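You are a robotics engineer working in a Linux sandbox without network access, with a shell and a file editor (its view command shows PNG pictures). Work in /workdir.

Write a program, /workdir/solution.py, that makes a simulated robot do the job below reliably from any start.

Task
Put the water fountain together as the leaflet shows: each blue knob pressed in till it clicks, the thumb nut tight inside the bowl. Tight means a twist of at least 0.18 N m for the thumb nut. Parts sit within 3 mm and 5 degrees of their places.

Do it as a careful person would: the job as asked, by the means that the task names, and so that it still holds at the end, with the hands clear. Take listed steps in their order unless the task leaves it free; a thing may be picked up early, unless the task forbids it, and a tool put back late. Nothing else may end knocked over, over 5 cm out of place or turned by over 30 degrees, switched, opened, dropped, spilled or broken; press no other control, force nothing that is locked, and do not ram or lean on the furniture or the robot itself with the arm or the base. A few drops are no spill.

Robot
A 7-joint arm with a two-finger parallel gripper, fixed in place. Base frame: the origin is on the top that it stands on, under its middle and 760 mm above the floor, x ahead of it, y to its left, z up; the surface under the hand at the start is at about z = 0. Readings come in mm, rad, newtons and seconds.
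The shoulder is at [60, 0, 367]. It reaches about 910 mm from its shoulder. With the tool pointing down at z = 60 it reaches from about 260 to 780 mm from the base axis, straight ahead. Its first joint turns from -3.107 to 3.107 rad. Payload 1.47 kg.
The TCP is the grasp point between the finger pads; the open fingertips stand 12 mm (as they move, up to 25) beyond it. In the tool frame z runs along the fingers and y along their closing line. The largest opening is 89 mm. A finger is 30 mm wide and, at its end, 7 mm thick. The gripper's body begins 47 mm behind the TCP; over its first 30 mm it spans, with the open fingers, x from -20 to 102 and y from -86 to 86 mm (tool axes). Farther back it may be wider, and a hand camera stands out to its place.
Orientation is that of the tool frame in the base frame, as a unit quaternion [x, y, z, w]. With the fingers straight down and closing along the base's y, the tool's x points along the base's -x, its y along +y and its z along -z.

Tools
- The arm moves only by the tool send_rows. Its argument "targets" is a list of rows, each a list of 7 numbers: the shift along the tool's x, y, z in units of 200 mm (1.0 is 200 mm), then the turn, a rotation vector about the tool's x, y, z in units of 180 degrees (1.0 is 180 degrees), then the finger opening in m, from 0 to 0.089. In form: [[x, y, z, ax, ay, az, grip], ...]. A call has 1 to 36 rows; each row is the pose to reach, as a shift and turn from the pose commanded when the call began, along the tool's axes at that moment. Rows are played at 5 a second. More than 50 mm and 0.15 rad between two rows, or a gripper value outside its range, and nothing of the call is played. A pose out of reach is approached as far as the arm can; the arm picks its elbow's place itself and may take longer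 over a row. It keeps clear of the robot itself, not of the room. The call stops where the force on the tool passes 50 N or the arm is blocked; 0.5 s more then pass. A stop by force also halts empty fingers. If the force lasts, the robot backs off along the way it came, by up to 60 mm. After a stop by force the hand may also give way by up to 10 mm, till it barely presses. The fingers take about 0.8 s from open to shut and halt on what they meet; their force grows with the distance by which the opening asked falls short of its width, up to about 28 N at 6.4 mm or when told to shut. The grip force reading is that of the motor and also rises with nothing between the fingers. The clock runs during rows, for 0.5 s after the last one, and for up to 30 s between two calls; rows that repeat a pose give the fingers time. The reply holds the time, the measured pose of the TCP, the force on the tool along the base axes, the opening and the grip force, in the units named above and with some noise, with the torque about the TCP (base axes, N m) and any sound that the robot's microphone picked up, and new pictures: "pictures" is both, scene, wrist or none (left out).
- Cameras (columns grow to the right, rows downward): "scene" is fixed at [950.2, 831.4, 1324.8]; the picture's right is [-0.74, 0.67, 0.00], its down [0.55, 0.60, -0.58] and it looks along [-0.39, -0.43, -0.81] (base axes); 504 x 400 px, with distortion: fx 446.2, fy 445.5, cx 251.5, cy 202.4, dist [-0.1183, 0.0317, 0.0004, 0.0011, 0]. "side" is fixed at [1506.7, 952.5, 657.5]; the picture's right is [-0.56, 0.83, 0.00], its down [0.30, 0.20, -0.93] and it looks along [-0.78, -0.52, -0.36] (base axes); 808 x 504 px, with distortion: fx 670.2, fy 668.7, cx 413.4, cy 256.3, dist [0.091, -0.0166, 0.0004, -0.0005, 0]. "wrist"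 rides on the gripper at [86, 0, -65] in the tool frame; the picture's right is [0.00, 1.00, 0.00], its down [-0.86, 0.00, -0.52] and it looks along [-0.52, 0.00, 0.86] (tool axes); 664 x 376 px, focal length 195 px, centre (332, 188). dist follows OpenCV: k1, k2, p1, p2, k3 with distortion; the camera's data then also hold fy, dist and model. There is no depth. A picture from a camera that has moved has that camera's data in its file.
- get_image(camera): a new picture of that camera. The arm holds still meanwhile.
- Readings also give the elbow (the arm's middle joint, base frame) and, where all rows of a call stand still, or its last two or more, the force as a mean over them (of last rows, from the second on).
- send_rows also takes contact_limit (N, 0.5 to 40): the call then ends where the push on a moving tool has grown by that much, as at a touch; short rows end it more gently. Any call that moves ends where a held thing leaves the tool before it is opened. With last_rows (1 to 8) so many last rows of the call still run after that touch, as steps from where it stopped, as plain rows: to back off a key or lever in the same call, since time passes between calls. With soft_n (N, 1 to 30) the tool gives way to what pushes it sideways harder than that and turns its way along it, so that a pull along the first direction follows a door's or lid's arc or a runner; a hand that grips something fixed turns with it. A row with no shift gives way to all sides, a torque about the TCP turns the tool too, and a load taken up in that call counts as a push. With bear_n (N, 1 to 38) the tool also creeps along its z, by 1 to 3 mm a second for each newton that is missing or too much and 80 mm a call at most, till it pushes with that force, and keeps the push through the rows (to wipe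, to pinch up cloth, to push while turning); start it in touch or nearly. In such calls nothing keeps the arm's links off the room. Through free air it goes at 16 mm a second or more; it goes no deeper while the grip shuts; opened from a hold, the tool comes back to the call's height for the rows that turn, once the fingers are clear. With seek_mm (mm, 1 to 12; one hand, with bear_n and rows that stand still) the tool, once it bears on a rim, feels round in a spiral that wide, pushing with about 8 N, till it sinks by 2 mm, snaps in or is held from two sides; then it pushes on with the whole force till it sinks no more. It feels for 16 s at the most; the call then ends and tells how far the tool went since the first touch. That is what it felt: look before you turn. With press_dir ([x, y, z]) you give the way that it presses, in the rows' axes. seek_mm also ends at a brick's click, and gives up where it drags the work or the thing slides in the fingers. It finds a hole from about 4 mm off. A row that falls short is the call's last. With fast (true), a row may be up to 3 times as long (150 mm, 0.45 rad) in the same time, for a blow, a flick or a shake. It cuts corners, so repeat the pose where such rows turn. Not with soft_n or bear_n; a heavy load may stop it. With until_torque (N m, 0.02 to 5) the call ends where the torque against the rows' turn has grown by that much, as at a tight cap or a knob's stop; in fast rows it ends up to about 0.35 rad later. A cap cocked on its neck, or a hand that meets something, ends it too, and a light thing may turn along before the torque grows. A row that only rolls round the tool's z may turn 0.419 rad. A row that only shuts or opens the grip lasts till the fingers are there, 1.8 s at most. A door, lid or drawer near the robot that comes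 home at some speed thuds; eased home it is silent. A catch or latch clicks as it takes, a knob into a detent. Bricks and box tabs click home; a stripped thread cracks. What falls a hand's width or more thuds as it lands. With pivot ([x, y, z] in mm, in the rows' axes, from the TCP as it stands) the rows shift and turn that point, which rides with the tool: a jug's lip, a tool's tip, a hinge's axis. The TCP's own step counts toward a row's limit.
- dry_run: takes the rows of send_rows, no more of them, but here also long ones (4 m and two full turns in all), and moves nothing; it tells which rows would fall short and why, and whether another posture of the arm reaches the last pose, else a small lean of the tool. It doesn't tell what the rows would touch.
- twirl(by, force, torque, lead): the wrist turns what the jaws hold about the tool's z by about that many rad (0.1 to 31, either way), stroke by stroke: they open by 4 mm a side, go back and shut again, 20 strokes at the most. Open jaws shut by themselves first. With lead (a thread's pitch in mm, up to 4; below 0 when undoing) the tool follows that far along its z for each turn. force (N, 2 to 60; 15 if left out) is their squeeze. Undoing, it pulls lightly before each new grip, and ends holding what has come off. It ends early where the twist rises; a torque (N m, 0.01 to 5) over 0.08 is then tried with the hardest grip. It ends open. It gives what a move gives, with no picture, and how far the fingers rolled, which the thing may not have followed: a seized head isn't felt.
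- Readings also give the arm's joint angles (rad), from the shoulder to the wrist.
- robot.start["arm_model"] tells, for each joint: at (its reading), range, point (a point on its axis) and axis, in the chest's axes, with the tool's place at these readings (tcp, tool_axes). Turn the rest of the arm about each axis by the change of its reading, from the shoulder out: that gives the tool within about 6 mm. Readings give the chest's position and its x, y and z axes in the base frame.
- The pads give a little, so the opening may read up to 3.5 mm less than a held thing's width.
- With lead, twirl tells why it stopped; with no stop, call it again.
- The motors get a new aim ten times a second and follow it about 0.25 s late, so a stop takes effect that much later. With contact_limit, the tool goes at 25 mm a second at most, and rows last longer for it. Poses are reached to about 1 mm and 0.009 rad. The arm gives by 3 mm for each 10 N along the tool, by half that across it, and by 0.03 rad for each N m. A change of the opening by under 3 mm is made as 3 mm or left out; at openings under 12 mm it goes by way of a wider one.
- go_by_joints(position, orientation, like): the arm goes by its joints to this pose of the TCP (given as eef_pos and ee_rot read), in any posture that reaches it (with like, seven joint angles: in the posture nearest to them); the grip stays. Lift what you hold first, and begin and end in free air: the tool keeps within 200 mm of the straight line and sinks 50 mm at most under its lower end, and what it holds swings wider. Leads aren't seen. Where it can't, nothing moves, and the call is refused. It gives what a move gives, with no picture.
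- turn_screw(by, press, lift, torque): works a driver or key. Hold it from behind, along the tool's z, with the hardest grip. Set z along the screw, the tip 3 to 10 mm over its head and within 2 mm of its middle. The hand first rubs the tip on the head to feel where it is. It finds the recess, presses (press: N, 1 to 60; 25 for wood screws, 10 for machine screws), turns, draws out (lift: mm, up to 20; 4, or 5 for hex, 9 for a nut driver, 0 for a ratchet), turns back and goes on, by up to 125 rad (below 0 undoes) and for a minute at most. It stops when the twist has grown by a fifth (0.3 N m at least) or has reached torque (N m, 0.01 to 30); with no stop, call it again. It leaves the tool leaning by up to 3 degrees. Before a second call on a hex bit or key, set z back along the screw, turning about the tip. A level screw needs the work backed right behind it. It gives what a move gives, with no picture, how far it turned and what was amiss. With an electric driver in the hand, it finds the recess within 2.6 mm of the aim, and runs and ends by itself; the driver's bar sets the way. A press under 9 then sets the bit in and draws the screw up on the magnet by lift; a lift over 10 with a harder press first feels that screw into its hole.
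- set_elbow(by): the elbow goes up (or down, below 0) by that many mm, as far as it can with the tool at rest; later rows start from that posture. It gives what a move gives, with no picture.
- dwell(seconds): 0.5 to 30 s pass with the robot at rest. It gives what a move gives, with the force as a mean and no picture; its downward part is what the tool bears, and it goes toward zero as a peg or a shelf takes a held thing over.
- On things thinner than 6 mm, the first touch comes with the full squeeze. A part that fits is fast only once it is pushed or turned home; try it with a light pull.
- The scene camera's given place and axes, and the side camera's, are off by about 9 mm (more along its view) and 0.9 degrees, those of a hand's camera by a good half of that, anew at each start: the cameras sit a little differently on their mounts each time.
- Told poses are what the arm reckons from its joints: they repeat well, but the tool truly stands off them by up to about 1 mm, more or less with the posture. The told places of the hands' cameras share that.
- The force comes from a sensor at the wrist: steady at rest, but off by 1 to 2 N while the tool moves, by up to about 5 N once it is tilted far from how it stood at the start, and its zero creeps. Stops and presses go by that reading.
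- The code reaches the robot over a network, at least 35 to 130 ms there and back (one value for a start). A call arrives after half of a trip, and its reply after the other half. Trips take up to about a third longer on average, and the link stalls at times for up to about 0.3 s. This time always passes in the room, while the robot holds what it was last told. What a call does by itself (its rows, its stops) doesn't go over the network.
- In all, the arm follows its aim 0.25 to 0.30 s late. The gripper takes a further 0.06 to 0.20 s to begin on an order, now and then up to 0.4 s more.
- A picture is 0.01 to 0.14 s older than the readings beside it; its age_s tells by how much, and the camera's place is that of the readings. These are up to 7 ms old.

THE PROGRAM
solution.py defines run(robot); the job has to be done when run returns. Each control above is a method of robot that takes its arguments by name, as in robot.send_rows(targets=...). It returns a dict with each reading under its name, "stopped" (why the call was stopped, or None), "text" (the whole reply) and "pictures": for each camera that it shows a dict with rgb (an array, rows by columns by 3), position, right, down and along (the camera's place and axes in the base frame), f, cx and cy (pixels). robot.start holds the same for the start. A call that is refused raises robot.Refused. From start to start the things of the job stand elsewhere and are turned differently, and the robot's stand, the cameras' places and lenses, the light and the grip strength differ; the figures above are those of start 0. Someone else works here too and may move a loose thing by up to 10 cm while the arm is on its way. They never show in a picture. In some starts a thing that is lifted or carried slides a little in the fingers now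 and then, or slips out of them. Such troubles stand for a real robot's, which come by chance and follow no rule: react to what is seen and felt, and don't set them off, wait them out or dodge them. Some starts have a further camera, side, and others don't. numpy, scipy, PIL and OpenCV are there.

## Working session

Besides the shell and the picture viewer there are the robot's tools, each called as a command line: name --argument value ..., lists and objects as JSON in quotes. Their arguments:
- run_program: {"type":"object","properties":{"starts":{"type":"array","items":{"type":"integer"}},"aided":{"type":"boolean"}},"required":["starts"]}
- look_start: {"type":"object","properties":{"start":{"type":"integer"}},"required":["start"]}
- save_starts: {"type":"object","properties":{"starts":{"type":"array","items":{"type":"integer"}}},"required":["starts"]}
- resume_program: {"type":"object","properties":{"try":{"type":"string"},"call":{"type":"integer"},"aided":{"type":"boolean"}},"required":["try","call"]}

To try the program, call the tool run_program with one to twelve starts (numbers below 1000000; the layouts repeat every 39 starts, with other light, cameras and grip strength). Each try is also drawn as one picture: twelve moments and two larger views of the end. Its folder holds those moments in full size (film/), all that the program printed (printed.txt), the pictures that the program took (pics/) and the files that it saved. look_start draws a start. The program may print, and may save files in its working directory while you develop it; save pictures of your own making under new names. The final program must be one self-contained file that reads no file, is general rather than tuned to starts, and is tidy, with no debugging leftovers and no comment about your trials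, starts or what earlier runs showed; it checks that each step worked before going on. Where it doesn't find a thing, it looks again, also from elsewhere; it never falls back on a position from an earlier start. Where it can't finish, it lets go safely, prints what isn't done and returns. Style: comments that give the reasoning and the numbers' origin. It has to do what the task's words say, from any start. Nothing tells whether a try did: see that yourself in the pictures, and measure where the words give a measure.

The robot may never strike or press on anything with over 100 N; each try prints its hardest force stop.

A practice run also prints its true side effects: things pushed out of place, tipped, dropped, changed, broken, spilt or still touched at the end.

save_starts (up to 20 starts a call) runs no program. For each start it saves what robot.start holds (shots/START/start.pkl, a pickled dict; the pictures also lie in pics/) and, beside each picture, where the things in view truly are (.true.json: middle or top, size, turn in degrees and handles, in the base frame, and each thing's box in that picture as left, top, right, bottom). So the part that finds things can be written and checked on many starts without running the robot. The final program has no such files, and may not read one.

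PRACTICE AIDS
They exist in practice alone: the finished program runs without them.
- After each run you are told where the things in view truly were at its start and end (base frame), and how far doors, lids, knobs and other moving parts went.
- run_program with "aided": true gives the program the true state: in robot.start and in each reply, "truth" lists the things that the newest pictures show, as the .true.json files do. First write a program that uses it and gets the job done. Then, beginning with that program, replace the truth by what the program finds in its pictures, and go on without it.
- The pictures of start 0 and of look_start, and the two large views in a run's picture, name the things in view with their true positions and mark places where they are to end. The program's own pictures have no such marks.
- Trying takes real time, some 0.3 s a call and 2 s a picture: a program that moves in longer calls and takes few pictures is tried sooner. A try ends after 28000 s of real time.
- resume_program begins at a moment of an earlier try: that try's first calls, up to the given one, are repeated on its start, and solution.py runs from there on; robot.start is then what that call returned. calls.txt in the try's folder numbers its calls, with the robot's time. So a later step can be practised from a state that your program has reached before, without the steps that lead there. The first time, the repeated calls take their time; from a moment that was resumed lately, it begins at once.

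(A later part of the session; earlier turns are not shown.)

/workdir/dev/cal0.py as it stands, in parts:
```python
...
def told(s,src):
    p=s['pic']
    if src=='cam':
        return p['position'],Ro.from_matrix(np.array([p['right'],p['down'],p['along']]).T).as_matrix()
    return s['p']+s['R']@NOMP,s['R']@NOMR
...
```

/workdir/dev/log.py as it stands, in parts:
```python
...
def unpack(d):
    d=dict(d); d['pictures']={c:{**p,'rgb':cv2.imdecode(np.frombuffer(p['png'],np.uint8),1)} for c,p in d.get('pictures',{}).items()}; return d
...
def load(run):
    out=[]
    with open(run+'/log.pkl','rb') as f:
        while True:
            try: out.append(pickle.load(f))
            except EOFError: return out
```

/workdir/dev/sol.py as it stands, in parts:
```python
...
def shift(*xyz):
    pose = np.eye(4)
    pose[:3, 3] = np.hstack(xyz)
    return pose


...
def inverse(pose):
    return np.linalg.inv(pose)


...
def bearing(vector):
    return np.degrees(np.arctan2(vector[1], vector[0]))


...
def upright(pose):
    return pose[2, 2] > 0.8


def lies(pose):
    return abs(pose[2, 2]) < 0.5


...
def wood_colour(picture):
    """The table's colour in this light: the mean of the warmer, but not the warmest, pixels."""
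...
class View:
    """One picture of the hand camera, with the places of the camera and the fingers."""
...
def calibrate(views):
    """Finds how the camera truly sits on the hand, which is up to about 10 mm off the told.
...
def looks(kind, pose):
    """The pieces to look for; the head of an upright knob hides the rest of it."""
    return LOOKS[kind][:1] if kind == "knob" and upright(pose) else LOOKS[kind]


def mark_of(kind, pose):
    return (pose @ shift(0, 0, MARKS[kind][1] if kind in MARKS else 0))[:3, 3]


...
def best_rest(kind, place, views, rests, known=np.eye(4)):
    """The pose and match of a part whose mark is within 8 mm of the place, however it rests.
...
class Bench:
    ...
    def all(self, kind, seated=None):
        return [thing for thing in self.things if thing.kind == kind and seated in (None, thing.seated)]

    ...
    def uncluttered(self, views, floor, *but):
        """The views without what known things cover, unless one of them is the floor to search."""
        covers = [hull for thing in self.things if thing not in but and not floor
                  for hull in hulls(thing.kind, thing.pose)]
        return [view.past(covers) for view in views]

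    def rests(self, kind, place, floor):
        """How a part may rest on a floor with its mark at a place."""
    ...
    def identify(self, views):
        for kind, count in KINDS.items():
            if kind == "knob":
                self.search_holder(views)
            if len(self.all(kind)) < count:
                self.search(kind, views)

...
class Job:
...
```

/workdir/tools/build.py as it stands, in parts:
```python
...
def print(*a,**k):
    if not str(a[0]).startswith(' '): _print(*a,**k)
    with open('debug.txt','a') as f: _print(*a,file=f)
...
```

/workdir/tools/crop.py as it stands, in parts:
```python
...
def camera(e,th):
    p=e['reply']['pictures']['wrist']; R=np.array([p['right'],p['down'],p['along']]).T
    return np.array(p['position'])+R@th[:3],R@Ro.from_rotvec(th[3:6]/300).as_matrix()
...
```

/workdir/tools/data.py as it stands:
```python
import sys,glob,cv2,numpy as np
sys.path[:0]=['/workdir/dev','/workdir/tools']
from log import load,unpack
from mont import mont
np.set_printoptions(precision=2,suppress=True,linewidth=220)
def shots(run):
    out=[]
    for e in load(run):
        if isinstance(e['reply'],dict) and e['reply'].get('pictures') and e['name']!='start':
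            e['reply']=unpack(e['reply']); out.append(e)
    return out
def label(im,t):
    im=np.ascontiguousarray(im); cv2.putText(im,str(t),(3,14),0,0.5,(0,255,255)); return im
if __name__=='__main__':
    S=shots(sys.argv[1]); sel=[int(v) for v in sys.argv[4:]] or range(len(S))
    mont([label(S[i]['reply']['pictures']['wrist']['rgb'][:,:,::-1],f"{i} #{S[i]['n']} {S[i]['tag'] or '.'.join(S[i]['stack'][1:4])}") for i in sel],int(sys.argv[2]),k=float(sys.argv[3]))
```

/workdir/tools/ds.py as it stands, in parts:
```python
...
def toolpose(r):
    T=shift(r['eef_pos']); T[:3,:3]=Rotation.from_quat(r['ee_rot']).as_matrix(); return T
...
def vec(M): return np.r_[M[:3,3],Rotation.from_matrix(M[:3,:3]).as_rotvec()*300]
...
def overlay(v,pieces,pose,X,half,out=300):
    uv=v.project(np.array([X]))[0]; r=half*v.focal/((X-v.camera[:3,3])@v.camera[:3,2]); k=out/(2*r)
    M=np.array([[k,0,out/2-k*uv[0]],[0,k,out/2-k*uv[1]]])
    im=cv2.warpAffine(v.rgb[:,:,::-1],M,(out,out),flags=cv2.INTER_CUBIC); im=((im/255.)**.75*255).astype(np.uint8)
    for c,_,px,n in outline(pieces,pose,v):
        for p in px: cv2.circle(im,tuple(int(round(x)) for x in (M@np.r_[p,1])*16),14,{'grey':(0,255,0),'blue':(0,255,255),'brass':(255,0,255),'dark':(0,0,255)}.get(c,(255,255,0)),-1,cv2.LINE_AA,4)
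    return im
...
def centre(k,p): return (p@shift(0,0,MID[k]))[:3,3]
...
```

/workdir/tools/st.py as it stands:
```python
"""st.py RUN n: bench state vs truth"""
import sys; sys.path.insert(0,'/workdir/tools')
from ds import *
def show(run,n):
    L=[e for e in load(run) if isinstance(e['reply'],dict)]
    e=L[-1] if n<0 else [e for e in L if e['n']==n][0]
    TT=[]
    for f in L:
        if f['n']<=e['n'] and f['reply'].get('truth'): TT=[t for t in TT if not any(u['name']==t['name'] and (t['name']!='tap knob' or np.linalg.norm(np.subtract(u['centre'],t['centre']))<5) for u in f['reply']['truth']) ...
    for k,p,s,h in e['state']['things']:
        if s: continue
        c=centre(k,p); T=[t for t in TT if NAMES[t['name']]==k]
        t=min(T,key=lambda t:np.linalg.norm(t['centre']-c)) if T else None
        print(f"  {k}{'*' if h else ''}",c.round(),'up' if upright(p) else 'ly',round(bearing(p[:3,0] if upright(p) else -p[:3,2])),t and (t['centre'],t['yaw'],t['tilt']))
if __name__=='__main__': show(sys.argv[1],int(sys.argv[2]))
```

```bash
cd /workdir && cat src/7_job.py; cat tools/build.py tools/mis.py tools/ds.py
```

```text
# ------------------------------------------------------------------------------------ the job

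PITCH, NUT_TRAVEL = 1.25, 8.0           # of the stud's M8 thread; from the nut's seat to the bowl
# N m: well over the 0.18 asked, for all the noise, and under the 0.6 at which the foot turns.
TIGHT, TIGHT_ENOUGH = 0.33, 0.26
# A stroke on the nut, and the last joint's angle that keeps it in the middle of that joint's range.
STROKE, WOUND_BACK = 3.0, -1.5
# An even spiral of places round the lid's seat: it drops in from about 1.7 mm off.
HOPS = [1.5 * np.sqrt(k) * heading(137.5 * k) for k in range(1, 13)]


def laid(kind, pose):
    """How a part is to rest when it is put aside."""
    return np.eye(4) if upright(pose) and kind != "knob" else RESTS[kind][0][0]


class Job:
    def __init__(self, robot):
        self.arm = Arm(robot)
        self.bench = Bench(self.arm)
        # A picture that shows nothing of use leaves a fit without data, which is a mishap too.
        self.mishaps = Trouble, robot.Refused, ValueError, IndexError, cv2.error
        self.grasp, self.failed = None, []      # the grasp in use, and tool poses that came to nothing

    # ---- taking and laying down

    def best_grasp(self, things, family, *ignored):
        """The best of a family of grasps on any of the things: its score, the thing and the grasp."""
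        best = (-np.inf, None, None)
        for thing in things:
            grasps = family(thing.kind, thing.pose)
            if grasps:
                scores = rate_grasps(self.arm.model, grasps, thing, self.bench.obstacles(thing, *ignored))
                tries = np.array([sum(alike(grasp.tool(thing.pose), tool, 15, 12) for tool in self.failed)
                                  for grasp in grasps])
                scores -= np.where(tries < 2, tries, np.inf)
                best = max(best, (scores.max(), thing, grasps[scores.argmax()]), key=lambda one: one[0])
        return best

    def any_grasp(self, things, *ignored):
        """One of the things and a grasp that does for laying it aside, or None."""
        for family in (top_grasps, freeing_grasps):
            _, thing, grasp = self.best_grasp(things, family, *ignored)
            if thing:
                return thing, grasp, laid(thing.kind, thing.pose)
        return None

    def choose(self, kind):
        """The next thing to take, its grasp, and how to lay it down (None: it goes to its seat)."""
        bench, things = self.bench, self.bench.all(kind, seated=False)
        plan = self.any_grasp(bench.overshadowed()) if kind == "cross" else None
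        if plan:
            return plan
        # The nut has to be turned from above, so a lying one is first stood on the table.
        for family, rest in ((top_grasps, None), (leaning_grasps, np.eye(4) if kind == "nut" else None),
                             (freeing_grasps, RESTS[kind][0][0])):
            _, thing, grasp = self.best_grasp(things, family)
            if thing:                   # what may lie cocked on the fountain is levelled on the table
                return thing, grasp, np.eye(4) if kind in WIDE and thing.floor else rest
        # Each of them is hemmed in, so the nearest other part that opens a way is moved aside.
        others = bench.loose()
        others.sort(key=lambda other: min(apart(other.pose, thing.pose) for thing in things))
        for other in others:
            plan = self.any_grasp([other])
            if plan and self.any_grasp(things, other):
                return plan
        self.failed.clear()
        raise Trouble(f"the fingers cannot get at the {kind}")

    def still_good(self, thing, grasp, planned):
        tool = grasp.tool(thing.pose)
        return thing in self.bench.things and alike(tool, planned, 15, 18) and np.isfinite(
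            rate(self.arm.model, [tool], hand(grasp.opening), self.bench.obstacles(thing),
                 least=-0.3, back=grasp.back)[0])

    def take(self, thing, grasp):
        """Closes the fingers on a part; False if a close look calls for another plan."""
        arm, bench, planned = self.arm, self.bench, grasp.tool(thing.pose)
        self.failed.append(planned)
        over, views, may_tip = grasp.back(planned, HOVER), [], thing.kind == "knob" and lies(thing.pose)
        if may_tip:                     # only a look from the side tells whether it lies level
            views += bench.glance([raised(over, z) @ shift(0, y, 0) for z in (0, 60) for y in (-80, 80)])
        bench.go(over)
        arm.jaws(grasp.opening)
        views.append(bench.look())
        bench.watch(views[-1], thing)
        if not self.still_good(thing, grasp, planned):
            return False
        arm.line(grasp.tool(thing.pose, HOVER))
        if not arm.line(grasp.tool(thing.pose, CLOSE), contact_limit=6):
            raise Trouble(f"the hand did not get down to the {thing.kind}")
        views.append(bench.look())
        if not bench.refine(thing, views[-2:]) or not self.still_good(thing, grasp, planned):
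            arm.line(raised(arm.aim, HOVER - CLOSE))
            return False
        tool = grasp.tool(thing.pose)
        hold = inverse(tool) @ true_rest(thing.pose, views) if may_tip else grasp.hold
        arm.line(grasp.back(tool, CLOSE))
        arm.line(tool, contact_limit=6)
        if apart(arm.pose, tool) > (15 if thing.kind in WIDE else 2.5):     # a cocked part is met sooner
            raise Trouble(f"the fingers did not get round the {thing.kind}")
        arm.jaws(0)
        if not grasp.widths[0] < arm.width < grasp.widths[1]:
            raise Trouble(f"the fingers closed to {arm.width:.0f} mm on the {thing.kind}")
        arm.holding, bench.held, bench.hold, self.grasp = arm.width, thing, hold, grasp
        self.failed.pop()
        return True

    def rate_places(self, poses, balls):
        tools = np.array(poses) @ inverse(self.bench.hold)
        return rate(self.arm.model, tools, balls, self.bench.obstacles(), least=0)

    def lower(self, pose, clear):
        """Brings the held part over a pose, and down from where it is clear until it touches."""
        arm, bench, tool = self.arm, self.bench, pose @ inverse(self.bench.hold)
        bench.go(raised(tool, clear + 25))
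        if pose[2, 3] > ON_FOUNTAIN and bench.held.kind != "knob":      # a leaning hand looks past the foot
            bench.check_foot(bench.one("foot"), bench.look())
        arm.line(raised(tool, -3), contact_limit=4)

    def release(self, pose, rise):
        arm, bench = self.arm, self.bench
        bench.held.pose, bench.held = pose, None
        arm.jaws(self.grasp.opening)
        arm.line(raised(arm.aim, rise), speed=80)

    def free_spots(self):
        """A few places with much room round them, near the hand and at an easy reach."""
        grid = table_grid(25, 20)
        room = gaps(grid.reshape(-1, 1, 3), np.array([170.0]), self.bench.obstacles(), table=False)
        merit = 1 + (np.minimum(room, 0).reshape(grid.shape[:2])
                     - 0.4 * np.abs(np.linalg.norm(grid[..., :2] - SHOULDER, axis=2) - 500)
                     - 0.05 * np.linalg.norm(grid - self.arm.pose[:3, 3], axis=2)) / 400
        # The table goes on for this far round the foot, and no nearer to the robot.
        merit[(np.abs(grid - self.bench.one("foot").pose[:3, 3] - (95, 0, 0)) > (145, 400, 99)).any(2)] = 0
        return peaks(merit, 25, 70, 6)

    def lay_down(self, rest):
        """Sets the held part down where it can be taken again well, or else back where it was."""
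        bench, thing = self.bench, self.bench.held
        rest = min((rest @ turn("z", roll) for roll in range(0, 360, 15)),      # with the hand on top
                   key=lambda rolled: (rolled @ inverse(bench.hold))[2, 2])
        best, place = -np.inf, thing.pose
        for rank, spot in enumerate(self.free_spots()):
            poses = [shift(spot, 0) @ turn("z", yaw) @ rest for yaw in range(0, 360, 20)]
            scores = self.rate_places(poses, bench.balls(self.grasp.opening)) - rank / 3
            for pose, score in zip(poses, scores):
                if score > best and lies(pose):
                    score += 1 + self.best_grasp([Thing(thing.kind, pose)], leaning_grasps)[0]
                if score > best:
                    best, place = score, pose
        if place is thing.pose:
            self.failed.append(place @ inverse(bench.hold))
        self.lower(place, HOVER - 25)
        # A knob that has swung round in the fingers hangs 23 mm lower; any higher, it is on something.
        if (self.arm.pose @ bench.hold)[2, 3] > place[2, 3] + 25:
            raise Trouble(f"something is in the way under the {thing.kind}")
        thing.floor *= place is thing.pose
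        self.release(place @ turn("z", bearing(-place[2])) if lies(place) else place, HOVER)    # unrolled

    # ---- putting together

    def bring(self):
        """Brings the held part down onto the seat, and in the turn, that suits the arm best."""
        kind = self.bench.held.kind
        seats = [seat @ turn("z", yaw) for seat in self.bench.seats(kind)
                 for yaw in range(0, 360, 90 if kind == "cross" else 15)]
        scores = self.rate_places(raised(np.array(seats), 3), hand(self.grasp.opening))
        if kind == "nut":
            rolls = self.arm.model.postures(np.array(seats) @ inverse(self.bench.hold))[0][:, 6]
            scores -= np.abs(rolls - WOUND_BACK)
        if not np.isfinite(scores.max()):
            raise Trouble(f"the arm cannot bring the {kind} to its seat")
        self.lower(seats[scores.argmax()], SEATS[kind].clear)
        return seats[scores.argmax()]

    def arrived(self, seat):
        """Whether the held part is down on its seat. It may have slid in the fingers, so also by sight."""
        kind, pose = self.bench.held.kind, self.arm.pose @ self.bench.hold
        reckoned = pose[2, 3] - seat[2, 3]
        seen, score = gauge(kind, raised(pose, -reckoned), [self.bench.look()])
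        print(" over", kind, round(reckoned, 1), round(seen, 1), round(score, 2))      # DEBUG
        if reckoned < -12:
            raise Trouble(f"there is no seat under the {kind}")
        return reckoned < 2.5 or (seen < SEATS[kind].slack and score > FAINT_MATCH and kind != "knob")

    def settle(self, seat):
        """Bears on the held part; while that leaves it on a rim, feels round for the way in."""
        arm, kind = self.arm, self.bench.held.kind
        arm.press(7 if kind == "knob" else 4)
        tries = list(HOPS if kind == "lid" else (3, 6))
        while not (arm.clicked or self.arrived(seat)):
            if not tries:
                raise Trouble(f"the {kind} did not go on")
            if kind == "lid":           # dragged round by its knob, it would tip in the fingers
                tool = shift(tries.pop(0)) @ seat @ inverse(self.bench.hold)
                arm.line(raised(arm.aim, 8))
                arm.line(shift(0, 0, arm.aim[2, 3] - tool[2, 3]) @ tool)
                arm.line(raised(tool, -3), contact_limit=4)
            else:
                arm.press(8, seek_mm=tries.pop(0))

    def click(self):
        """Presses a knob harder step by step, so that it gets no more force than it needs."""
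        for newtons in range(10, 39, 4):
            if not self.arm.clicked:
                self.arm.press(newtons)
                if self.arm.clicked: print(" snap", newtons)      # DEBUG
        if not self.arm.clicked:
            raise Trouble("a knob did not click")

    def tighten(self):
        """Turns the nut on in small steps; True once it holds the twist.

        The fingers slip over the knurls with a twist that rises and falls every 30 degrees, so
        in a weak grip the most that a whole such period gives has to do. The hand bears down
        with about 7 N (the arm gives 0.3 mm to a newton), or the foot would creep round too.
        """
        arm, twists, start = self.arm, [0.0], self.arm.aim
        arm.jaws(0)
        arm.line(raised(start, -2.5))
        while len(twists) < 20 and twists[-1] < TIGHT:
            arm.send([nudge([0, 0, 0.1 * part, 0, 0, part]) for part in (1, 2, 2, 2)])
            twists.append(arm.twist())
        arm.jaws(self.grasp.opening)
        arm.line(start)
        print(" twists", np.round(twists, 2))      # DEBUG
        return max(twists) > TIGHT_ENOUGH

    def catch(self):
        """Gives the nut a stroke without letting go, and tries it with a light pull.

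        Its height does not tell: on top of the stud it stands only 2 mm higher.
        """
        arm = self.arm
        roll = np.degrees(WOUND_BACK + STROKE - arm.joints[6])
        arm.line(arm.aim @ turn("z", min(roll, 175)), bear_n=4, until_torque=0.2)
        arm.line(raised(arm.aim, 5))    # the arm gives: this pulls with about 9 N, or with the nut's 1.2
        print(" pull", arm.force.round(1), arm.pose[2, 3].round(1))      # DEBUG
        if arm.force[2] > -4:
            raise Trouble("the nut did not catch the thread")
        arm.press(2)

    def screw(self):
        """Runs the nut down, which takes 13 strokes, and tightens it.

        Left to go back by itself between strokes, the arm may swing its elbow far out.
        """
        arm, sunk, stopped = self.arm, 0.0, None
        start = arm.aim @ turn("z", np.degrees(WOUND_BACK - arm.joints[6]))
        self.catch()
        for _ in range(24):
            arm.jaws(self.grasp.opening)
            # Half of the way first, for a line takes the shorter way round.
            arm.line(arm.aim @ turn("z", np.degrees(WOUND_BACK - arm.joints[6]) / 2))
            arm.line(raised(start, -min(sunk, NUT_TRAVEL)))
            if stopped and self.tighten():
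                return
            sunk += PITCH / (2 * np.pi) * arm.twirl(by=STROKE, force=20, torque=0.25, lead=PITCH)
            print(" twirled", arm.joints.round(2), arm.pose[2, 3].round(1), arm.stopped)      # DEBUG
            stopped = arm.stopped
            if arm.width < 1:
                raise Trouble("the nut has come off the stud")
        raise Trouble("the nut does not get tight")

    def fasten(self, seat):
        """Pushes or screws the held part home, lets go, and looks whether it stays there."""
        arm, thing = self.arm, self.bench.held
        self.settle(seat)
        if thing.kind == "knob":
            self.click()
        if thing.kind == "nut":
            self.screw()
            seat = raised(seat, -NUT_TRAVEL)
        self.release(seat, 30)
        if thing.kind != "knob":        # a knob's click has told more than a picture can
            views = [self.bench.look()]
            seen, score = gauge(thing.kind, seat, views)
            aside = apart(centred(thing.kind, seat, views), seat)
            print(" released", round(seen, 1), round(score, 2), round(aside, 1))      # DEBUG
            # A picture from aslant puts a part that sits right up to 3 mm aside, a cocked one 7.
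            if seen > SEATS[thing.kind].slack + 1.5 or aside > 4.5 or score < FAINT_MATCH:
                raise Trouble(f"the {thing.kind} does not sit right")
        thing.seated = True
        arm.line(raised(arm.aim, SEATS[thing.kind].clear))

    def step(self, kind):
        """Does the next thing towards getting a part of this kind on."""
        arm, bench = self.arm, self.bench
        if kind == "knob":
            bench.find_sockets()
        thing, grasp, rest = self.choose(kind)
        if not self.take(thing, grasp):
            print(" replan", kind)      # DEBUG
            return
        if thing.floor > ON_FOUNTAIN and rest is None:      # it may have caught, so it is not pulled at
            self.fasten(min(bench.seats(kind), key=lambda seat: apart(seat, thing.pose)))
        elif not all(arm.line(grasp.tool(thing.pose, way), speed=80) for way in (CLOSE, HOVER)):
            raise Trouble(f"the {thing.kind} did not come up")
        elif rest is None:
            self.fasten(self.bring())
        else:
            self.lay_down(rest)

    def let_go(self):
        """After a mishap: gets the hand empty and clear."""
        arm, bench = self.arm, self.bench
        # The heaviest part weighs 3 N; one that takes more to lift is stuck, and is left there.
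        if arm.holding and not arm.line(raised(arm.aim, 20), contact_limit=8) and arm.stopped:
            arm.press(2)
            arm.holding = 0.0
        if not arm.holding:
            bench.held = None
            arm.jaws(arm.width + 8)
        if arm.pose[2, 3] < 60:         # down on the table, the fingers may be under the cross
            arm.line(drawn_back(arm.aim, CLOSE), speed=60)
        arm.line(raised(arm.aim, np.clip(380 - arm.pose[2, 3], 0, HOVER)), speed=60)
        if arm.holding:
            self.lay_down(laid(bench.held.kind, arm.pose @ bench.hold))

    def put_on(self, kind):
        """Gets all parts of a kind on. After each mishap it looks at everything anew."""
        bench, upsets, upset = self.bench, 0, False
        for _ in range(12 + 6 * STOCK[kind]):
            try:
                if upset:
                    self.let_go()
                if upset or not bench.all(kind, seated=False):
                    bench.survey(kind)
                if not bench.all(kind, seated=False):
                    raise Trouble(f"no {kind} is to be seen")
                upset = False
                self.step(kind)
            except self.mishaps as mishap:
                print(f"With the {kind}: {mishap}.")
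                upsets, upset = upsets + 1, True
            if len(bench.all(kind, seated=True)) == STOCK[kind]:
                return True
            if upsets > 5 + 2 * STOCK[kind]:
                break
        return False

    def withdraw(self):
        """Leaves the hand empty and clear; at worst a held part is set down right where it is."""
        for _ in range(3):
            try:
                return self.let_go()
            except self.mishaps:
                pass
        self.arm.holding = 0.0
        self.arm.line(raised(self.arm.aim, -self.arm.pose[2, 3]), contact_limit=4)
        self.let_go()


def run(robot):
    job, left = Job(robot), list(SEATS)
    while left and job.put_on(left[0]):
        left.pop(0)
    job.withdraw()
    print(f"Not done: the {', '.join(left)} still to go on." if left else "The fountain is put together.")
"""build.py [final|dev|exp FILE]: joins src/*.py into dev/sol.py, and writes solution.py"""
import sys,glob
src=''.join(open(f).read() for f in sorted(glob.glob('/workdir/src/[0-9]_*.py'))).rstrip('\n')+'\n'
open('/workdir/dev/sol.py','w').write(src)
src=src+'''
_print=print
def print(*a,**k):
    if not str(a[0]).startswith(' '): _print(*a,**k)
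    with open('debug.txt','a') as f: _print(*a,file=f)
''' if sys.argv[1:] and sys.argv[1]!='final' else src
mode=sys.argv[1] if len(sys.argv)>1 else None
if mode=='final': open('/workdir/solution.py','w').write(''.join(l for l in src.splitlines(True) if '# DEBUG' not in l))
elif mode=='dev':
    open('/workdir/solution.py','w').write(src+'''
import sys; sys.path.insert(0,'/workdir/dev')
from log import Logged
_run=run
def run(robot): _run(Logged(robot))
''')
elif mode=='exp': open('/workdir/solution.py','w').write(src+"\nimport sys; sys.path.insert(0,'/workdir/dev')\nfrom log import Logged\n"+open(sys.argv[2]).read())
"""mis.py RUN: for each mishap the calls before it and the loose knobs/nut vs truth"""
import sys; sys.path.insert(0,'/workdir/tools')
from tr import *
from st import show
run=sys.argv[1]; L=[e for e in load(run) if isinstance(e['reply'],dict) and e['state']]
back=int(sys.argv[2]) if sys.argv[2:] else 4
for i,e in enumerate(L):
    if 'let_go' in e['stack'] and 'withdraw' not in e['stack'] and 'let_go' not in L[i-1]['stack']:
        print('--',run[-12:],e['n'])
        for f in L[i-back:i]:
            r=f['reply']; print(f['n'],'.'.join(f['stack'][-4:-1]),np.array(r['eef_pos']).round(1),'F',np.array(r['contact_force']).round(0),'w',r['width'],extra(r)[:60])
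        show(run,L[i-1]['n'])
import sys,time,os; sys.path.insert(0,'/workdir/tools')
os.system('python /workdir/tools/build.py')
from data import *
import pickle, sol
from sol import *
NAMES={'fountain foot':'foot','tap cross':'cross','cork washer':'washer','glass bowl':'bowl','ice sieve':'sieve','domed lid':'lid','tap knob':'knob','thumb nut':'nut','knob holder':'holder','leaflet':'leaflet'}
import collections; NAMES=collections.defaultdict(lambda:'other',NAMES)
def toolpose(r):
    T=shift(r['eef_pos']); T[:3,:3]=Rotation.from_quat(r['ee_rot']).as_matrix(); return T
def views(run,mount=None):
    S=shots(run); wood=np.mean([wood_colour(e['reply']['pictures']['wrist']) for e in S[:4]],0); V=[]
    if mount is None:
        try: mount=pickle.load(open(run+'/mount.pkl','rb'))
        except: mount=np.eye(4)
    for e in S:
        r=e['reply']; v=View(r['pictures']['wrist'],toolpose(r),r['width'],wood,mount); v.tag=NAMES.get(e['tag'],e['tag']); v.truth=r.get('truth'); v.rgb=r['pictures']['wrist']['rgb']; v.n=e['n']; v.stack=e['stack']; V.append(v)
    return V
def vec(M): return np.r_[M[:3,3],Rotation.from_matrix(M[:3,:3]).as_rotvec()*300]
RUNS=sorted(glob.glob('/workdir/runs/01[01]_*'))
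def truepose(t):
    k=NAMES[t['name']]; c=np.array(t['centre'],float); y=t['yaw']
    if k=='knob':
        if t['tilt']<45: return shift(c[:2],c[2]-17)
        return shift(c[:2],11.3)@turn('z',y)@turn('y',-90)@shift(0,0,-17)
    if k=='nut':
        if t['tilt']<45: return shift(c[:2],c[2]-24.5)
        return shift(c)@turn('z',y+90)@turn('y',-t['tilt'])@shift(0,0,-24.5)
    if k=='leaflet': return shift(c[:2],0)@turn('z',y)@shift(0,-96.5,0)
    if k=='holder': return shift(c[:2],0)@turn('z',y+90)
    return shift(c[:2],max(0,c[2]-t['size'][2]/2-.5))@turn('z',y)
def nearest(v,kind):
    L=[t for t in v.truth if NAMES[t['name']]==kind]
    return truepose(min(L,key=lambda t:np.linalg.norm(np.array(t['centre'][:2])-v.camera[:2,3])))
def overlay(v,pieces,pose,X,half,out=300):
    uv=v.project(np.array([X]))[0]; r=half*v.focal/((X-v.camera[:3,3])@v.camera[:3,2]); k=out/(2*r)
    M=np.array([[k,0,out/2-k*uv[0]],[0,k,out/2-k*uv[1]]])
    im=cv2.warpAffine(v.rgb[:,:,::-1],M,(out,out),flags=cv2.INTER_CUBIC); im=((im/255.)**.75*255).astype(np.uint8)
    for c,_,px,n in outline(pieces,pose,v):
        for p in px: cv2.circle(im,tuple(int(round(x)) for x in (M@np.r_[p,1])*16),14,{'grey':(0,255,0),'blue':(0,255,255),'brass':(255,0,255),'dark':(0,0,255)}.get(c,(255,255,0)),-1,cv2.LINE_AA,4)
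    return im
def restore(run,n=-1):
    """a Job at call n of a run, without a robot"""
    L=[e for e in load(run) if isinstance(e['reply'],dict)]
    class R: start=L[0]["reply"]; Refused=KeyError
    e=L[-1] if n<0 else [e for e in L if e['n']==n][0]
    J=Job(R); J.arm.read(e['reply']); B=J.bench; st=e['state']; B.mount,B.wood,B.hold=st['mount'],st['wood'],st['hold']
    for k,p,s,h in st['things']:
        t=Thing(k,p); t.seated=s; B.things.append(t)
        if h: B.held=t
    return J
def jviews(run,lo=0,hi=9999,pred=None):
    V=[]; L=[e for e in load(run) if isinstance(e['reply'],dict)]; st=L[-1]['state']
    for e in L:
        if e['reply'].get('pictures') and e['name']!='start' and lo<=e['n']<=hi and (pred is None or pred(e)):
            r=unpack(e['reply']); v=View(r['pictures']['wrist'],toolpose(r),r['width'],st['wood'],st['mount'])
            v.truth=r.get('truth'); v.rgb=r['pictures']['wrist']['rgb']; v.n=e['n']; v.stack=e['stack']; v.state=e['state']; v.held=[t[0] for t in e['state']['things'] if t[3]]; v.run=run; V.append(v)
    return V
MID={'knob':17,'nut':24.5,'cross':19,'foot':80,'washer':4,'bowl':37.5,'sieve':16,'lid':32.5,'holder':10,'leaflet':0}
def centre(k,p): return (p@shift(0,0,MID[k]))[:3,3]
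def truth_near(v,k,p):
    L=[t for t in v.truth or [] if NAMES[t['name']]==k]
    return min(L,key=lambda t:np.linalg.norm(t['centre']-centre(k,p))) if L else None
```

View /workdir/runs/050_start1019/film.png

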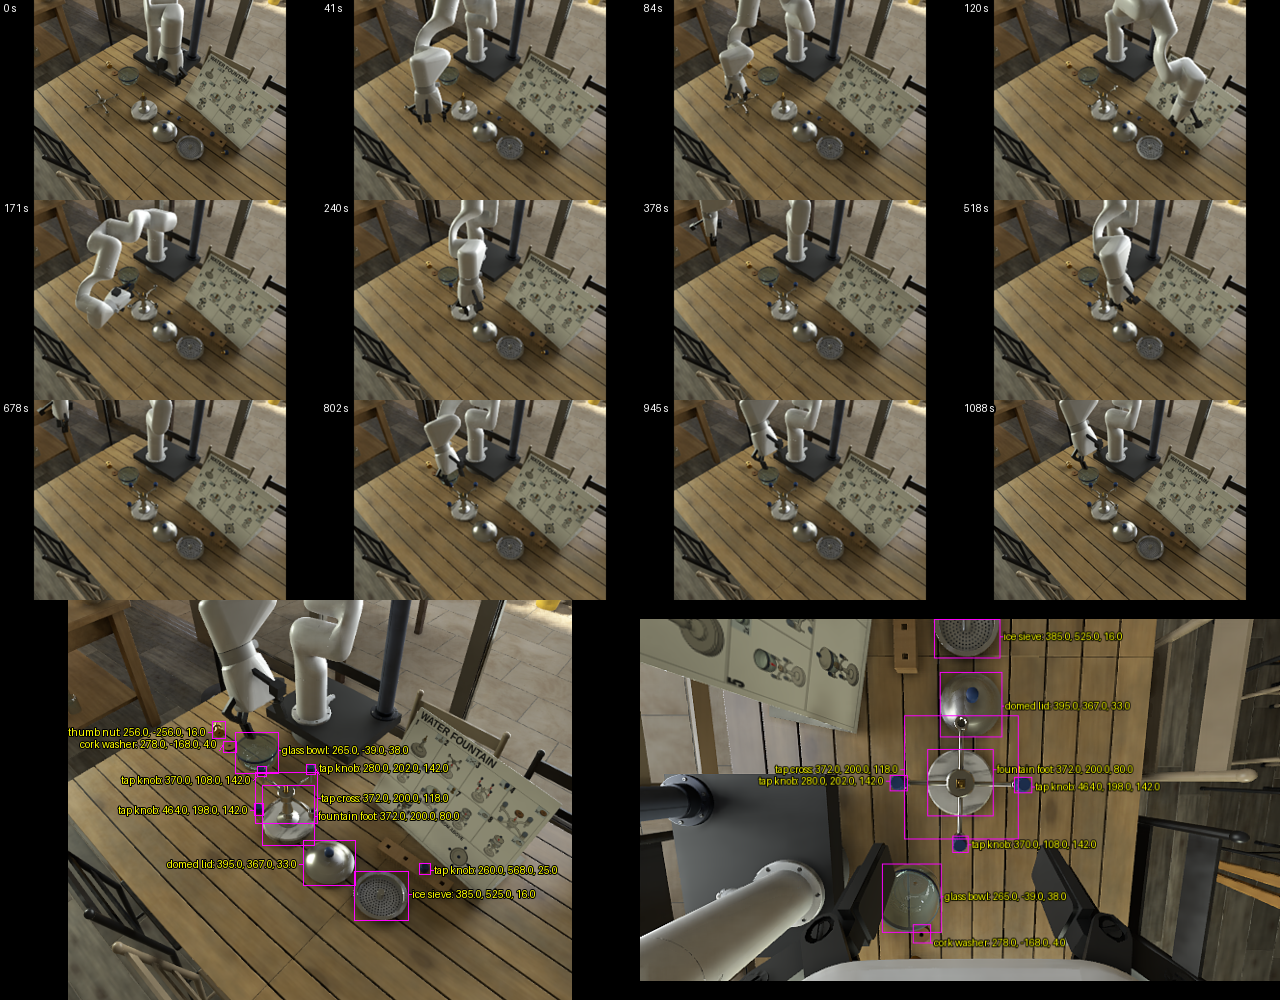

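```bash
cd /workdir && python tools/build.py dev && ls runs/050_start1019/pics | head -70 | tr '\n' ' '; sed -n 1,140p runs/050_start1019/calls.txt | cut -c1-110
```

```text
000_scene.json 000_scene.png 000_side.json 000_side.png 000_wrist.json 000_wrist.png 006_wrist.json 006_wrist.png 008_wrist.json 008_wrist.png 012_wrist.json 012_wrist.png 016_wrist.json 016_wrist.png 022_wrist.json 022_wrist.png 028_wrist.json 028_wrist.png 037_wrist.json 037_wrist.png 039_wrist.json 039_wrist.png 048_wrist.json 048_wrist.png 050_wrist.json 050_wrist.png 055_wrist.json 055_wrist.png 060_wrist.json 060_wrist.png 068_wrist.json 068_wrist.png 073_wrist.json 073_wrist.png 077_wrist.json 077_wrist.png 082_wrist.json 082_wrist.png 086_wrist.json 086_wrist.png 090_wrist.json 090_wrist.png 095_wrist.json 095_wrist.png 099_wrist.json 099_wrist.png 103_wrist.json 103_wrist.png 117_wrist.json 117_wrist.png 119_wrist.json 119_wrist.png 131_wrist.json 131_wrist.png 135_wrist.json 135_wrist.png 139_wrist.json 139_wrist.png 142_wrist.json 142_wrist.png 156_wrist.json 156_wrist.png 167_wrist.json 167_wrist.png 173_wrist.json 173_wrist.png 176_wrist.json 176_wrist.png 180_wrist.json 180_wrist.png 1 1.8 s go_by_joints
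2 3.5 s go_by_joints
3 5.2 s go_by_joints
4 6.9 s go_by_joints
5 7.7 s send_rows
6 9.2 s go_by_joints
7 10.0 s send_rows
8 11.6 s go_by_joints
9 12.9 s go_by_joints
10 13.7 s send_rows
11 16.2 s go_by_joints
12 18.3 s go_by_joints
13 19.8 s send_rows
14 21.1 s go_by_joints
15 22.5 s go_by_joints
16 24.5 s go_by_joints
17 25.8 s go_by_joints
18 26.6 s send_rows
19 27.6 s send_rows
20 29.2 s go_by_joints
21 31.6 s go_by_joints
22 32.4 s send_rows
23 33.1 s send_rows
24 41.4 s send_rows
25 42.8 s go_by_joints
26 44.2 s go_by_joints
27 45.6 s go_by_joints
28 47.0 s go_by_joints
29 48.0 s send_rows
30 48.8 s send_rows
31 49.9 s go_by_joints
32 50.6 s send_rows
33 51.5 s send_rows
34 53.1 s go_by_joints
35 54.8 s go_by_joints
36 56.4 s go_by_joints
37 58.0 s go_by_joints
38 59.1 s send_rows
39 59.9 s send_rows
40 61.7 s go_by_joints
41 62.5 s send_rows
42 73.1 s go_by_joints
43 74.5 s go_by_joints
44 76.6 s send_rows
45 77.3 s send_rows
46 78.3 s send_rows
47 83.7 s send_rows
48 84.5 s send_rows
49 85.3 s send_rows
50 88.3 s send_rows
51 90.2 s send_rows
52 91.3 s send_rows
53 92.9 s send_rows
54 95.1 s go_by_joints
55 95.9 s send_rows
56 101.3 s send_rows
57 103.9 s send_rows
58 105.4 s send_rows
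59 107.0 s send_rows
60 107.9 s send_rows
61 108.7 s send_rows
62 109.9 s send_rows
63 111.7 s go_by_joints
64 113.3 s go_by_joints
65 114.1 s send_rows
66 116.1 s go_by_joints
67 117.9 s go_by_joints
68 119.2 s send_rows
69 120.0 s send_rows
70 122.2 s go_by_joints
71 124.0 s go_by_joints
72 124.7 s send_rows
73 127.7 s go_by_joints
74 130.1 s go_by_joints
75 131.7 s send_rows
76 132.4 s send_rows
77 133.5 s go_by_joints
78 134.5 s send_rows
79 135.2 s send_rows
80 136.2 s send_rows
81 141.6 s send_rows
82 142.4 s send_rows
83 143.3 s send_rows
84 146.2 s send_rows
85 147.6 s send_rows
86 148.7 s send_rows
87 150.3 s send_rows
88 152.6 s send_rows
89 154.2 s go_by_joints
90 156.0 s go_by_joints
91 157.2 s send_rows
92 161.0 s send_rows
93 163.6 s send_rows
94 164.3 s send_rows
95 168.0 s send_rows
96 168.8 s send_rows
97 171.3 s send_rows
98 173.9 s send_rows
99 176.1 s send_rows
100 177.1 s send_rows
101 177.8 s send_rows
102 179.0 s send_rows
103 180.7 s go_by_joints
104 182.5 s go_by_joints
105 183.4 s send_rows
106 184.2 s send_rows
107 186.1 s go_by_joints
108 187.5 s go_by_joints
109 188.5 s send_rows
110 189.2 s send_rows
111 190.4 s go_by_joints
112 191.4 s send_rows
113 192.1 s send_rows
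114 193.1 s send_rows
115 198.4 s send_rows
116 199.2 s send_rows
117 200.1 s send_rows
118 203.2 s send_rows
119 204.6 s send_rows
120 205.7 s send_rows
121 207.3 s send_rows
122 209.1 s send_rows
123 210.6 s go_by_joints
124 212.2 s go_by_joints
125 213.0 s send_rows
126 216.9 s send_rows
127 219.5 s send_rows
128 220.2 s send_rows
129 222.8 s send_rows
130 225.4 s send_rows
131 227.4 s send_rows
132 228.4 s send_rows
133 229.1 s send_rows
134 230.5 s send_rows
135 232.1 s go_by_joints
136 233.7 s go_by_joints
137 234.7 s send_rows
138 235.4 s send_rows
139 238.9 s go_by_joints
140 240.4 s go_by_joints
```

run_program --starts '[1019,1017]' --aided true

```text
start 1019: the program ran to its end; ended at 1122 s after 577 calls; force stops 0; side effects: none; picture: runs/051_start1019/film.png
truly, at the start (base frame, mm): fountain foot middle [372.0, 200.0, 80.0], turned 89.0 degrees; tap cross middle [498.0, -14.0, 19.0], turned 161.0 degrees; cork washer middle [278.0, -168.0, 4.0], turned 103.0 degrees; glass bowl middle [265.0, -39.0, 38.0], turned 120.0 degrees; ice sieve middle [385.0, 525.0, 16.0], turned 90.0 degrees; domed lid middle [395.0, 367.0, 33.0], turned 95.0 degrees; tap knob middle [284.0, 383.0, 12.0], turned 81.0 degrees; tap knob middle [287.0, 317.0, 12.0], turned 106.0 degrees; tap knob middle [260.0, 568.0, 25.0], turned 90.0 degrees; tap knob middle [295.0, 667.0, 12.0], turned -44.0 degrees; thumb nut middle [256.0, -256.0, 16.0], turned -26.0 degrees; knob holder middle [260.0, 540.0, 10.0], turned -180.0 degrees; leaflet middle [90.0, 533.0, 133.0], turned 79.0 degrees
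truly, at the end (base frame, mm): fountain foot middle [371.0, 199.0, 80.0], turned 90.0 degrees; tap cross middle [371.0, 199.0, 118.0], turned 180.0 degrees; cork washer middle [371.0, 198.0, 141.0], turned -93.0 degrees; glass bowl middle [371.0, 198.0, 182.0], turned 74.0 degrees; ice sieve middle [371.0, 198.0, 220.0], turned 59.0 degrees; domed lid middle [370.0, 198.0, 248.0], turned 94.0 degrees; tap knob middle [370.0, 107.0, 142.0], turned 15.0 degrees; tap knob middle [279.0, 199.0, 142.0], turned 75.0 degrees; tap knob middle [371.0, 291.0, 142.0], turned 120.0 degrees; tap knob middle [463.0, 198.0, 142.0], turned -16.0 degrees; thumb nut middle [371.0, 199.0, 174.0], turned -54.0 degrees
With the knob: the knob did not go on.
The fountain is put together.

start 1017: the program ran to its end; ended at 883 s after 428 calls; force stops 0; side effects: none; picture: runs/051_start1017/film.png
truly, at the start (base frame, mm): fountain foot middle [329.0, 147.0, 80.0], turned 88.0 degrees; tap cross middle [349.0, -55.0, 19.0], turned 139.0 degrees; cork washer middle [337.0, -320.0, 4.0], turned -113.0 degrees; glass bowl middle [229.0, -61.0, 38.0], turned 105.0 degrees; ice sieve middle [335.0, 475.0, 16.0], turned 90.0 degrees; domed lid middle [380.0, 312.0, 33.0], turned 90.0 degrees; tap knob middle [268.0, 374.0, 12.0], turned 130.0 degrees; tap knob middle [263.0, 306.0, 12.0], turned -40.0 degrees; tap knob middle [277.0, 625.0, 12.0], turned 138.0 degrees; tap knob middle [212.0, 625.0, 12.0], turned -45.0 degrees; thumb nut middle [189.0, -307.0, 16.0], turned 110.0 degrees
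truly, at the end (base frame, mm): fountain foot middle [328.0, 147.0, 80.0], turned 88.0 degrees; tap cross middle [328.0, 148.0, 118.0], turned 178.0 degrees; cork washer middle [328.0, 147.0, 141.0], turned 0.0 degrees; glass bowl middle [328.0, 147.0, 182.0], turned -137.0 degrees; ice sieve middle [329.0, 146.0, 220.0], turned 58.0 degrees; domed lid middle [329.0, 145.0, 248.0], turned 103.0 degrees; tap knob middle [420.0, 144.0, 142.0], turned -3.0 degrees; tap knob middle [332.0, 240.0, 142.0], turned 26.0 degrees; tap knob middle [236.0, 151.0, 142.0], turned 103.0 degrees; tap knob middle [325.0, 56.0, 142.0], turned -63.0 degrees; thumb nut middle [328.0, 147.0, 174.0], turned 70.0 degrees
The fountain is put together.
```

```bash
cd /workdir && md5sum solution.py && cat runs/051_start1019/debug.txt | head -60; cat runs/050_start1019/pics/006_wrist.json; ls runs/050_start1019/pics | grep -c png; python tools/mis.py runs/051_start1019 6
```

```text
b742ca678117e8d6d5a3c9ba4310dda6  solution.py
 near cross [0.66 0.54]
 over cross 0.3 2.2 0.36
 released 1.8 0.37 0.7
 sockets 0.33 [-0.7 -0.4]
 replan knob
 sockets 0.33 [-1.  -0.1]
 near knob [0.39 0.38]
 pitch -4 [-0.8  0.   0.6]
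 over knob -3.4 -5.7 0.05
 snap 14
 sockets 0.3 [-0.7 -0.3]
 near knob [0.51 0.47]
 pitch -3 [-0.7  0.   0.4]
 over knob -3.3 -4.1 0.0
 snap 14
 sockets 0.29 [-0.8 -0.2]
 near knob [0.38 0.37]
 pitch 0 [-0.1 -0.1  0.6]
 sockets 0.28 [-0.7 -0.4]
 near knob [0.53 0.57]
 pitch 11 [ 1.  -0.   0.3]
 over knob 7.4 7.3 0.01
 over knob 5.4 11.0 0.0
 over knob 2.6 2.8 0.01
With the knob: the knob did not go on.
 foot [ 0.3 -0.7] 0.57
 sockets 0.3 [-1.  -1.6]
 replan knob
 sockets 0.28 [-1.1 -1.5]
 near knob [0.41 0.4 ]
 pitch 15 [1.1 0.  0.6]
 over knob -2.3 -3.7 0.0
 snap 14
 foot [ 0.5 -1. ] 0.57
 sockets 0.26 [-0.7 -2.1]
 replan knob
 foot [1.  1.1] 0.57
 sockets 0.27 [-0.2  0.2]
 near knob [0.21 0.23]
 over knob -3.3 -4.9 0.02
 snap 18
 near washer [0.71 0.69]
 over washer 21.6 22.1 0.58
 over washer 0.0 0.4 0.42
 released -0.5 0.47 1.3
 near bowl [0.58 0.58]
 over bowl 0.3 -0.4 0.14
 released 1.0 0.21 1.1
 near nut [0.46 0.56]
 near nut [0.71 0.71]
 over nut -0.7 0.7 0.67
 pull [ 1.6  4.5 -7.8] 210.3
 twirled [ 0.28 -0.15  0.3   2.57  0.07  0.72  1.46] 210.0 None
 twirled [ 0.24 -0.15  0.33  2.57  0.08  0.71  1.44] 209.7 None
 twirled [ 0.22 -0.15  0.35  2.57  0.08  0.7   1.44] 208.3 None
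 twirled [ 0.21 -0.15  0.36  2.58  0.09  0.71  1.44] 208.7 None
 twirled [ 0.2  -0.15  0.37  2.58  0.09  0.7   1.44] 207.4 None
 twirled [ 0.19 -0.15  0.39  2.57  0.09  0.7   1.43] 207.4 None
 twirled [ 0.18 -0.15  0.39  2.58  0.1   0.7   1.43] 206.1 None
 twirled [ 0.18 -0.15  0.4   2.57  0.09  0.7   1.44] 206.3 None
{"position": [329.9, 520.4, 430.0], "right": [0.2599, -0.9656, -0.0034], "down": [-0.9273, -0.2506, 0.2782], "along": [-0.2694, -0.0691, -0.9605], "f": 195.3, "cx": 332.0, "cy": 188.0, "age_s": 0.121}151
-- 51_start1019 192
186 fasten.settle.press [475.6 206.4 175.5] F [-2. -0.  6.] w 22.0 
187 settle.arrived.look [475.6 206.5 175.5] F [-2. -0.  6.] w 22.0 
188 fasten.settle.press [473.4 205.  173.6] F [-5. -1.  7.] w 22.0 the tool went since the first touch: [-1.9, -1.3, -2.0]
189 settle.arrived.look [473.9 205.4 173.4] F [-4. -1.  8.] w 22.0 
190 fasten.settle.press [470.7 202.7 171. ] F [7. 0. 6.] w 22.0 the tool went since the first touch: [-3.3, -2.8, -2.3]
191 settle.arrived.look [470.7 202.9 171. ] F [7. 0. 6.] w 22.0 
  leaflet [187. 514.  -0.] up 79 ([90.0, 533.0, 133.0], 79.0, 0)
  lid [395. 368.  32.] up 0 ([395.0, 367.0, 33.0], 95.0, 0)
  bowl [265. -39.  38.] up 0 ([265.0, -39.0, 38.0], 120.0, 0)
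  sieve [384. 525.  16.] up 0 ([385.0, 525.0, 16.0], 90.0, 0)
  nut [ 257. -258.   16.] ly 66 ([256.0, -256.0, 16.0], -26.0, 93)
  holder [259. 541.  10.] up 91 ([260.0, 540.0, 10.0], -180.0, 0)
  washer [ 277. -168.    4.] up 0 ([278.0, -168.0, 4.0], 103.0, 0)
  knob* [563.  46.  11.] ly -122 ([563.0, 46.0, 11.0], -32.0, 90)
```

```bash
cd /workdir && cat > tools/pv.py <<'E'
"""views from the pics folder of an unlogged run"""
import sys; sys.path.insert(0,'/workdir/tools')
from ds import *
import json, glob, os
def pviews(run,opening=89.0):
    P=[]
    for f in sorted(glob.glob(run+'/pics/*_wrist.json'),key=lambda f:int(os.path.basename(f).split('_')[0])):
        d=json.load(open(f)); d['rgb']=cv2.imread(f[:-5]+'.png')[:,:,::-1].copy(); d['n']=int(os.path.basename(f).split('_')[0]); P.append(d)
    def cam(d):
        T=shift(d['position']); T[:3,:3]=Rotation.from_matrix(np.transpose([d['right'],d['down'],d['along']])).as_matrix(); return T
    ref=[e for e in load('/workdir/runs/051_start1019') if isinstance(e['reply'],dict)][0]
    r=unpack(ref['reply']); rel=inverse(toolpose(r))@cam(r['pictures']['wrist'])
    wood=wood_colour(P[1]); V=[]
    for d in P[1:]:
        v=View(d,cam(d)@inverse(rel),opening,wood,np.eye(4)); v.n=d['n']; v.rgb=d['rgb']; V.append(v)
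    class R: start=ref['reply']; Refused=KeyError
    J=Job(R); J.bench.wood=wood
    return V,J
def tell(B):
    for t in B.things: print('  ',t.kind,t.seated,centre(t.kind,t.pose).round(1),'ly' if lies(t.pose) else 'up',round(bearing(t.pose[:3,2] if lies(t.pose) else t.pose[:3,0])))
E
cat > /tmp/a.py <<'E'
import sys; sys.path.insert(0,'/workdir/tools')
from pv import *
V,J=pviews('/workdir/runs/050_start1019'); B=J.bench
for i,v in enumerate(V[:50]): print(i,v.n,v.camera[:3,3].round())
B.mount=calibrate(V[:10]); print(vec(B.mount).round(1))
for v in V: v.camera=v.told@B.mount
B.identify(V[:10]); tell(B)
E
python /tmp/a.py
```

```text
0 6 [330. 520. 430.]
1 8 [400. 230. 430.]
2 12 [400. -40. 429.]
3 16 [ 320. -329.  430.]
4 22 [ 639. -150.  290.]
5 28 [640. 301. 290.]
6 37 [377. 200. 268.]
7 39 [439. 168. 289.]
8 48 [377. 201. 268.]
9 50 [374. 270. 290.]
10 55 [575.  23. 218.]
11 60 [576.  25. 148.]
12 68 [434. 260. 294.]
13 73 [434. 260. 214.]
14 77 [434. 261. 244.]
15 82 [372. 201. 319.]
16 86 [282. 652. 220.]
17 90 [372. 201. 319.]
18 95 [220. 468. 204.]
19 99 [298. 451. 204.]
20 103 [296. 452. 134.]
21 117 [455. 130.  79.]
22 119 [455. 129.  72.]
23 131 [371. 201. 319.]
24 135 [191. 361. 203.]
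25 139 [268. 384. 204.]
26 142 [272. 386. 133.]
27 156 [304. 286.  69.]
28 167 [371. 202. 319.]
29 173 [373. 634. 244.]
30 176 [315. 690. 244.]
31 180 [314. 690. 174.]
32 197 [372. 201. 319.]
33 204 [623. -17. 234.]
34 208 [554.  23. 233.]
35 211 [552.  24. 164.]
36 225 [580. 229. 145.]
37 228 [578. 234. 139.]
38 241 [329. 520. 430.]
39 243 [400. 231. 430.]
40 246 [400. -39. 430.]
41 249 [ 320. -330.  429.]
42 255 [ 640. -150.  290.]
43 258 [640. 301. 290.]
44 261 [372. 202. 319.]
45 268 [302. 643. 220.]
46 273 [371. 202. 319.]
47 281 [330. 522. 430.]
48 283 [400. 231. 429.]
49 286 [400. -40. 429.]
[-2.6 -2.6 -8.2  2.5  1.1  0.7]
   foot True [372.6 200.9  80. ] up 0
   lid False [395.  368.8  32.5] up 0
   cross False [498.1 -14.7  19. ] up -19
   bowl False [265.6 -38.4  37.5] up 0
   sieve False [385.5 526.5  16. ] up 0
   nut False [ 257.8 -256.9   15.5] ly -115
   holder False [259.8 541.4  10. ] up 90
   washer False [ 277.7 -168.2    4. ] up 0
   knob False [260.2 568.2  25. ] up 0
   knob False [284.5 384.3  11.3] ly -102
   knob False [287.5 318.   11.3] ly -80
   knob False [295.3 668.   11.3] ly 139
   leaflet False [182.2 513.8  -0. ] up 79
```

```bash
cd /workdir && cat > /tmp/a.py <<'E'
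import sys; sys.path.insert(0,'/workdir/tools')
from pv import *
V,J=pviews('/workdir/runs/050_start1019'); B=J.bench
print([(i,v.n,tuple(v.camera[:3,3].round().astype(int).tolist())) for i,v in enumerate(V) if 50<=i<80])
B.mount=calibrate(V[:10])
for v in V: v.camera=v.told@B.mount
B.identify(V[:10])
ims=[]
for i in (16,45,0,38):
    v=V[i]; v.opening=37 if i in (16,45) else v.opening
    k=[t for t in B.all('knob') if upright(t.pose)][0]
    ims.append(overlay(v,looks('knob',k.pose),k.pose,mark_of('knob',k.pose),50,330))
    vs=B.uncluttered([v],0,k); place=mark_of('knob',k.pose)
    for r in B.rests('knob',place,0):
        p,s=best_rest('knob',place[:2],vs,[r],k.pose); print(i,centre('knob',p).round(1),lies(p),round(s,2))
    p,s=best_rest('knob',place[:2],vs,B.rests('knob',place,0),k.pose); print(i,'best',centre('knob',p).round(1),lies(p),round(s,2))
cv2.imwrite('/tmp/o.png',np.vstack([np.hstack(ims),np.hstack([V[16].rgb[:,2:662,::-1],V[45].rgb[:,2:662,::-1]])]))
E
python /tmp/a.py
```

```text
[(50, 289, (320, -330, 430)), (51, 295, (639, -150, 290)), (52, 298, (639, 301, 289)), (53, 301, (371, 202, 319)), (54, 305, (281, 652, 219)), (55, 309, (371, 202, 319)), (56, 316, (330, 520, 429)), (57, 318, (400, 230, 430)), (58, 321, (400, -39, 430)), (59, 325, (320, -329, 430)), (60, 330, (639, -150, 290)), (61, 333, (640, 300, 290)), (62, 336, (371, 201, 319)), (63, 341, (282, 652, 220)), (64, 344, (330, 521, 430)), (65, 346, (400, 231, 430)), (66, 349, (401, -40, 429)), (67, 352, (321, -330, 429)), (68, 357, (640, -151, 289)), (69, 361, (640, 301, 290)), (70, 364, (371, 202, 318)), (71, 371, (330, 520, 430)), (72, 374, (400, 231, 430)), (73, 377, (400, -40, 430)), (74, 380, (319, -329, 430)), (75, 385, (640, -150, 290)), (76, 388, (640, 301, 290)), (77, 391, (372, 201,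 319)), (78, 399, (330, 521, 430)), (79, 401, (400, 230, 430))]
16 [258.  565.5  11.3] True 0.11
16 [257. 558.  17.] False 0.08
16 [260.2 569.1  25. ] False 0.08
16 best [260.2 569.1  25. ] False 0.08
45 [248.3 555.9  11.3] True 0.13
45 [254.8 558.7  17. ] False 0.1
45 [260.6 568.9  25. ] False 0.1
45 best [260.6 568.9  25. ] False 0.1
0 [248.6 568.8  11.3] True 0.23
0 [255.7 570.3  17. ] False 0.22
0 [260.2 567.9  25. ] False 0.35
0 best [260.2 567.9  25. ] False 0.35
38 [248.2 567.9  11.3] True 0.21
38 [255.4 570.3  17. ] False 0.2
38 [259.4 567.7  25. ] False 0.31
38 best [259.4 567.7  25. ] False 0.31
```

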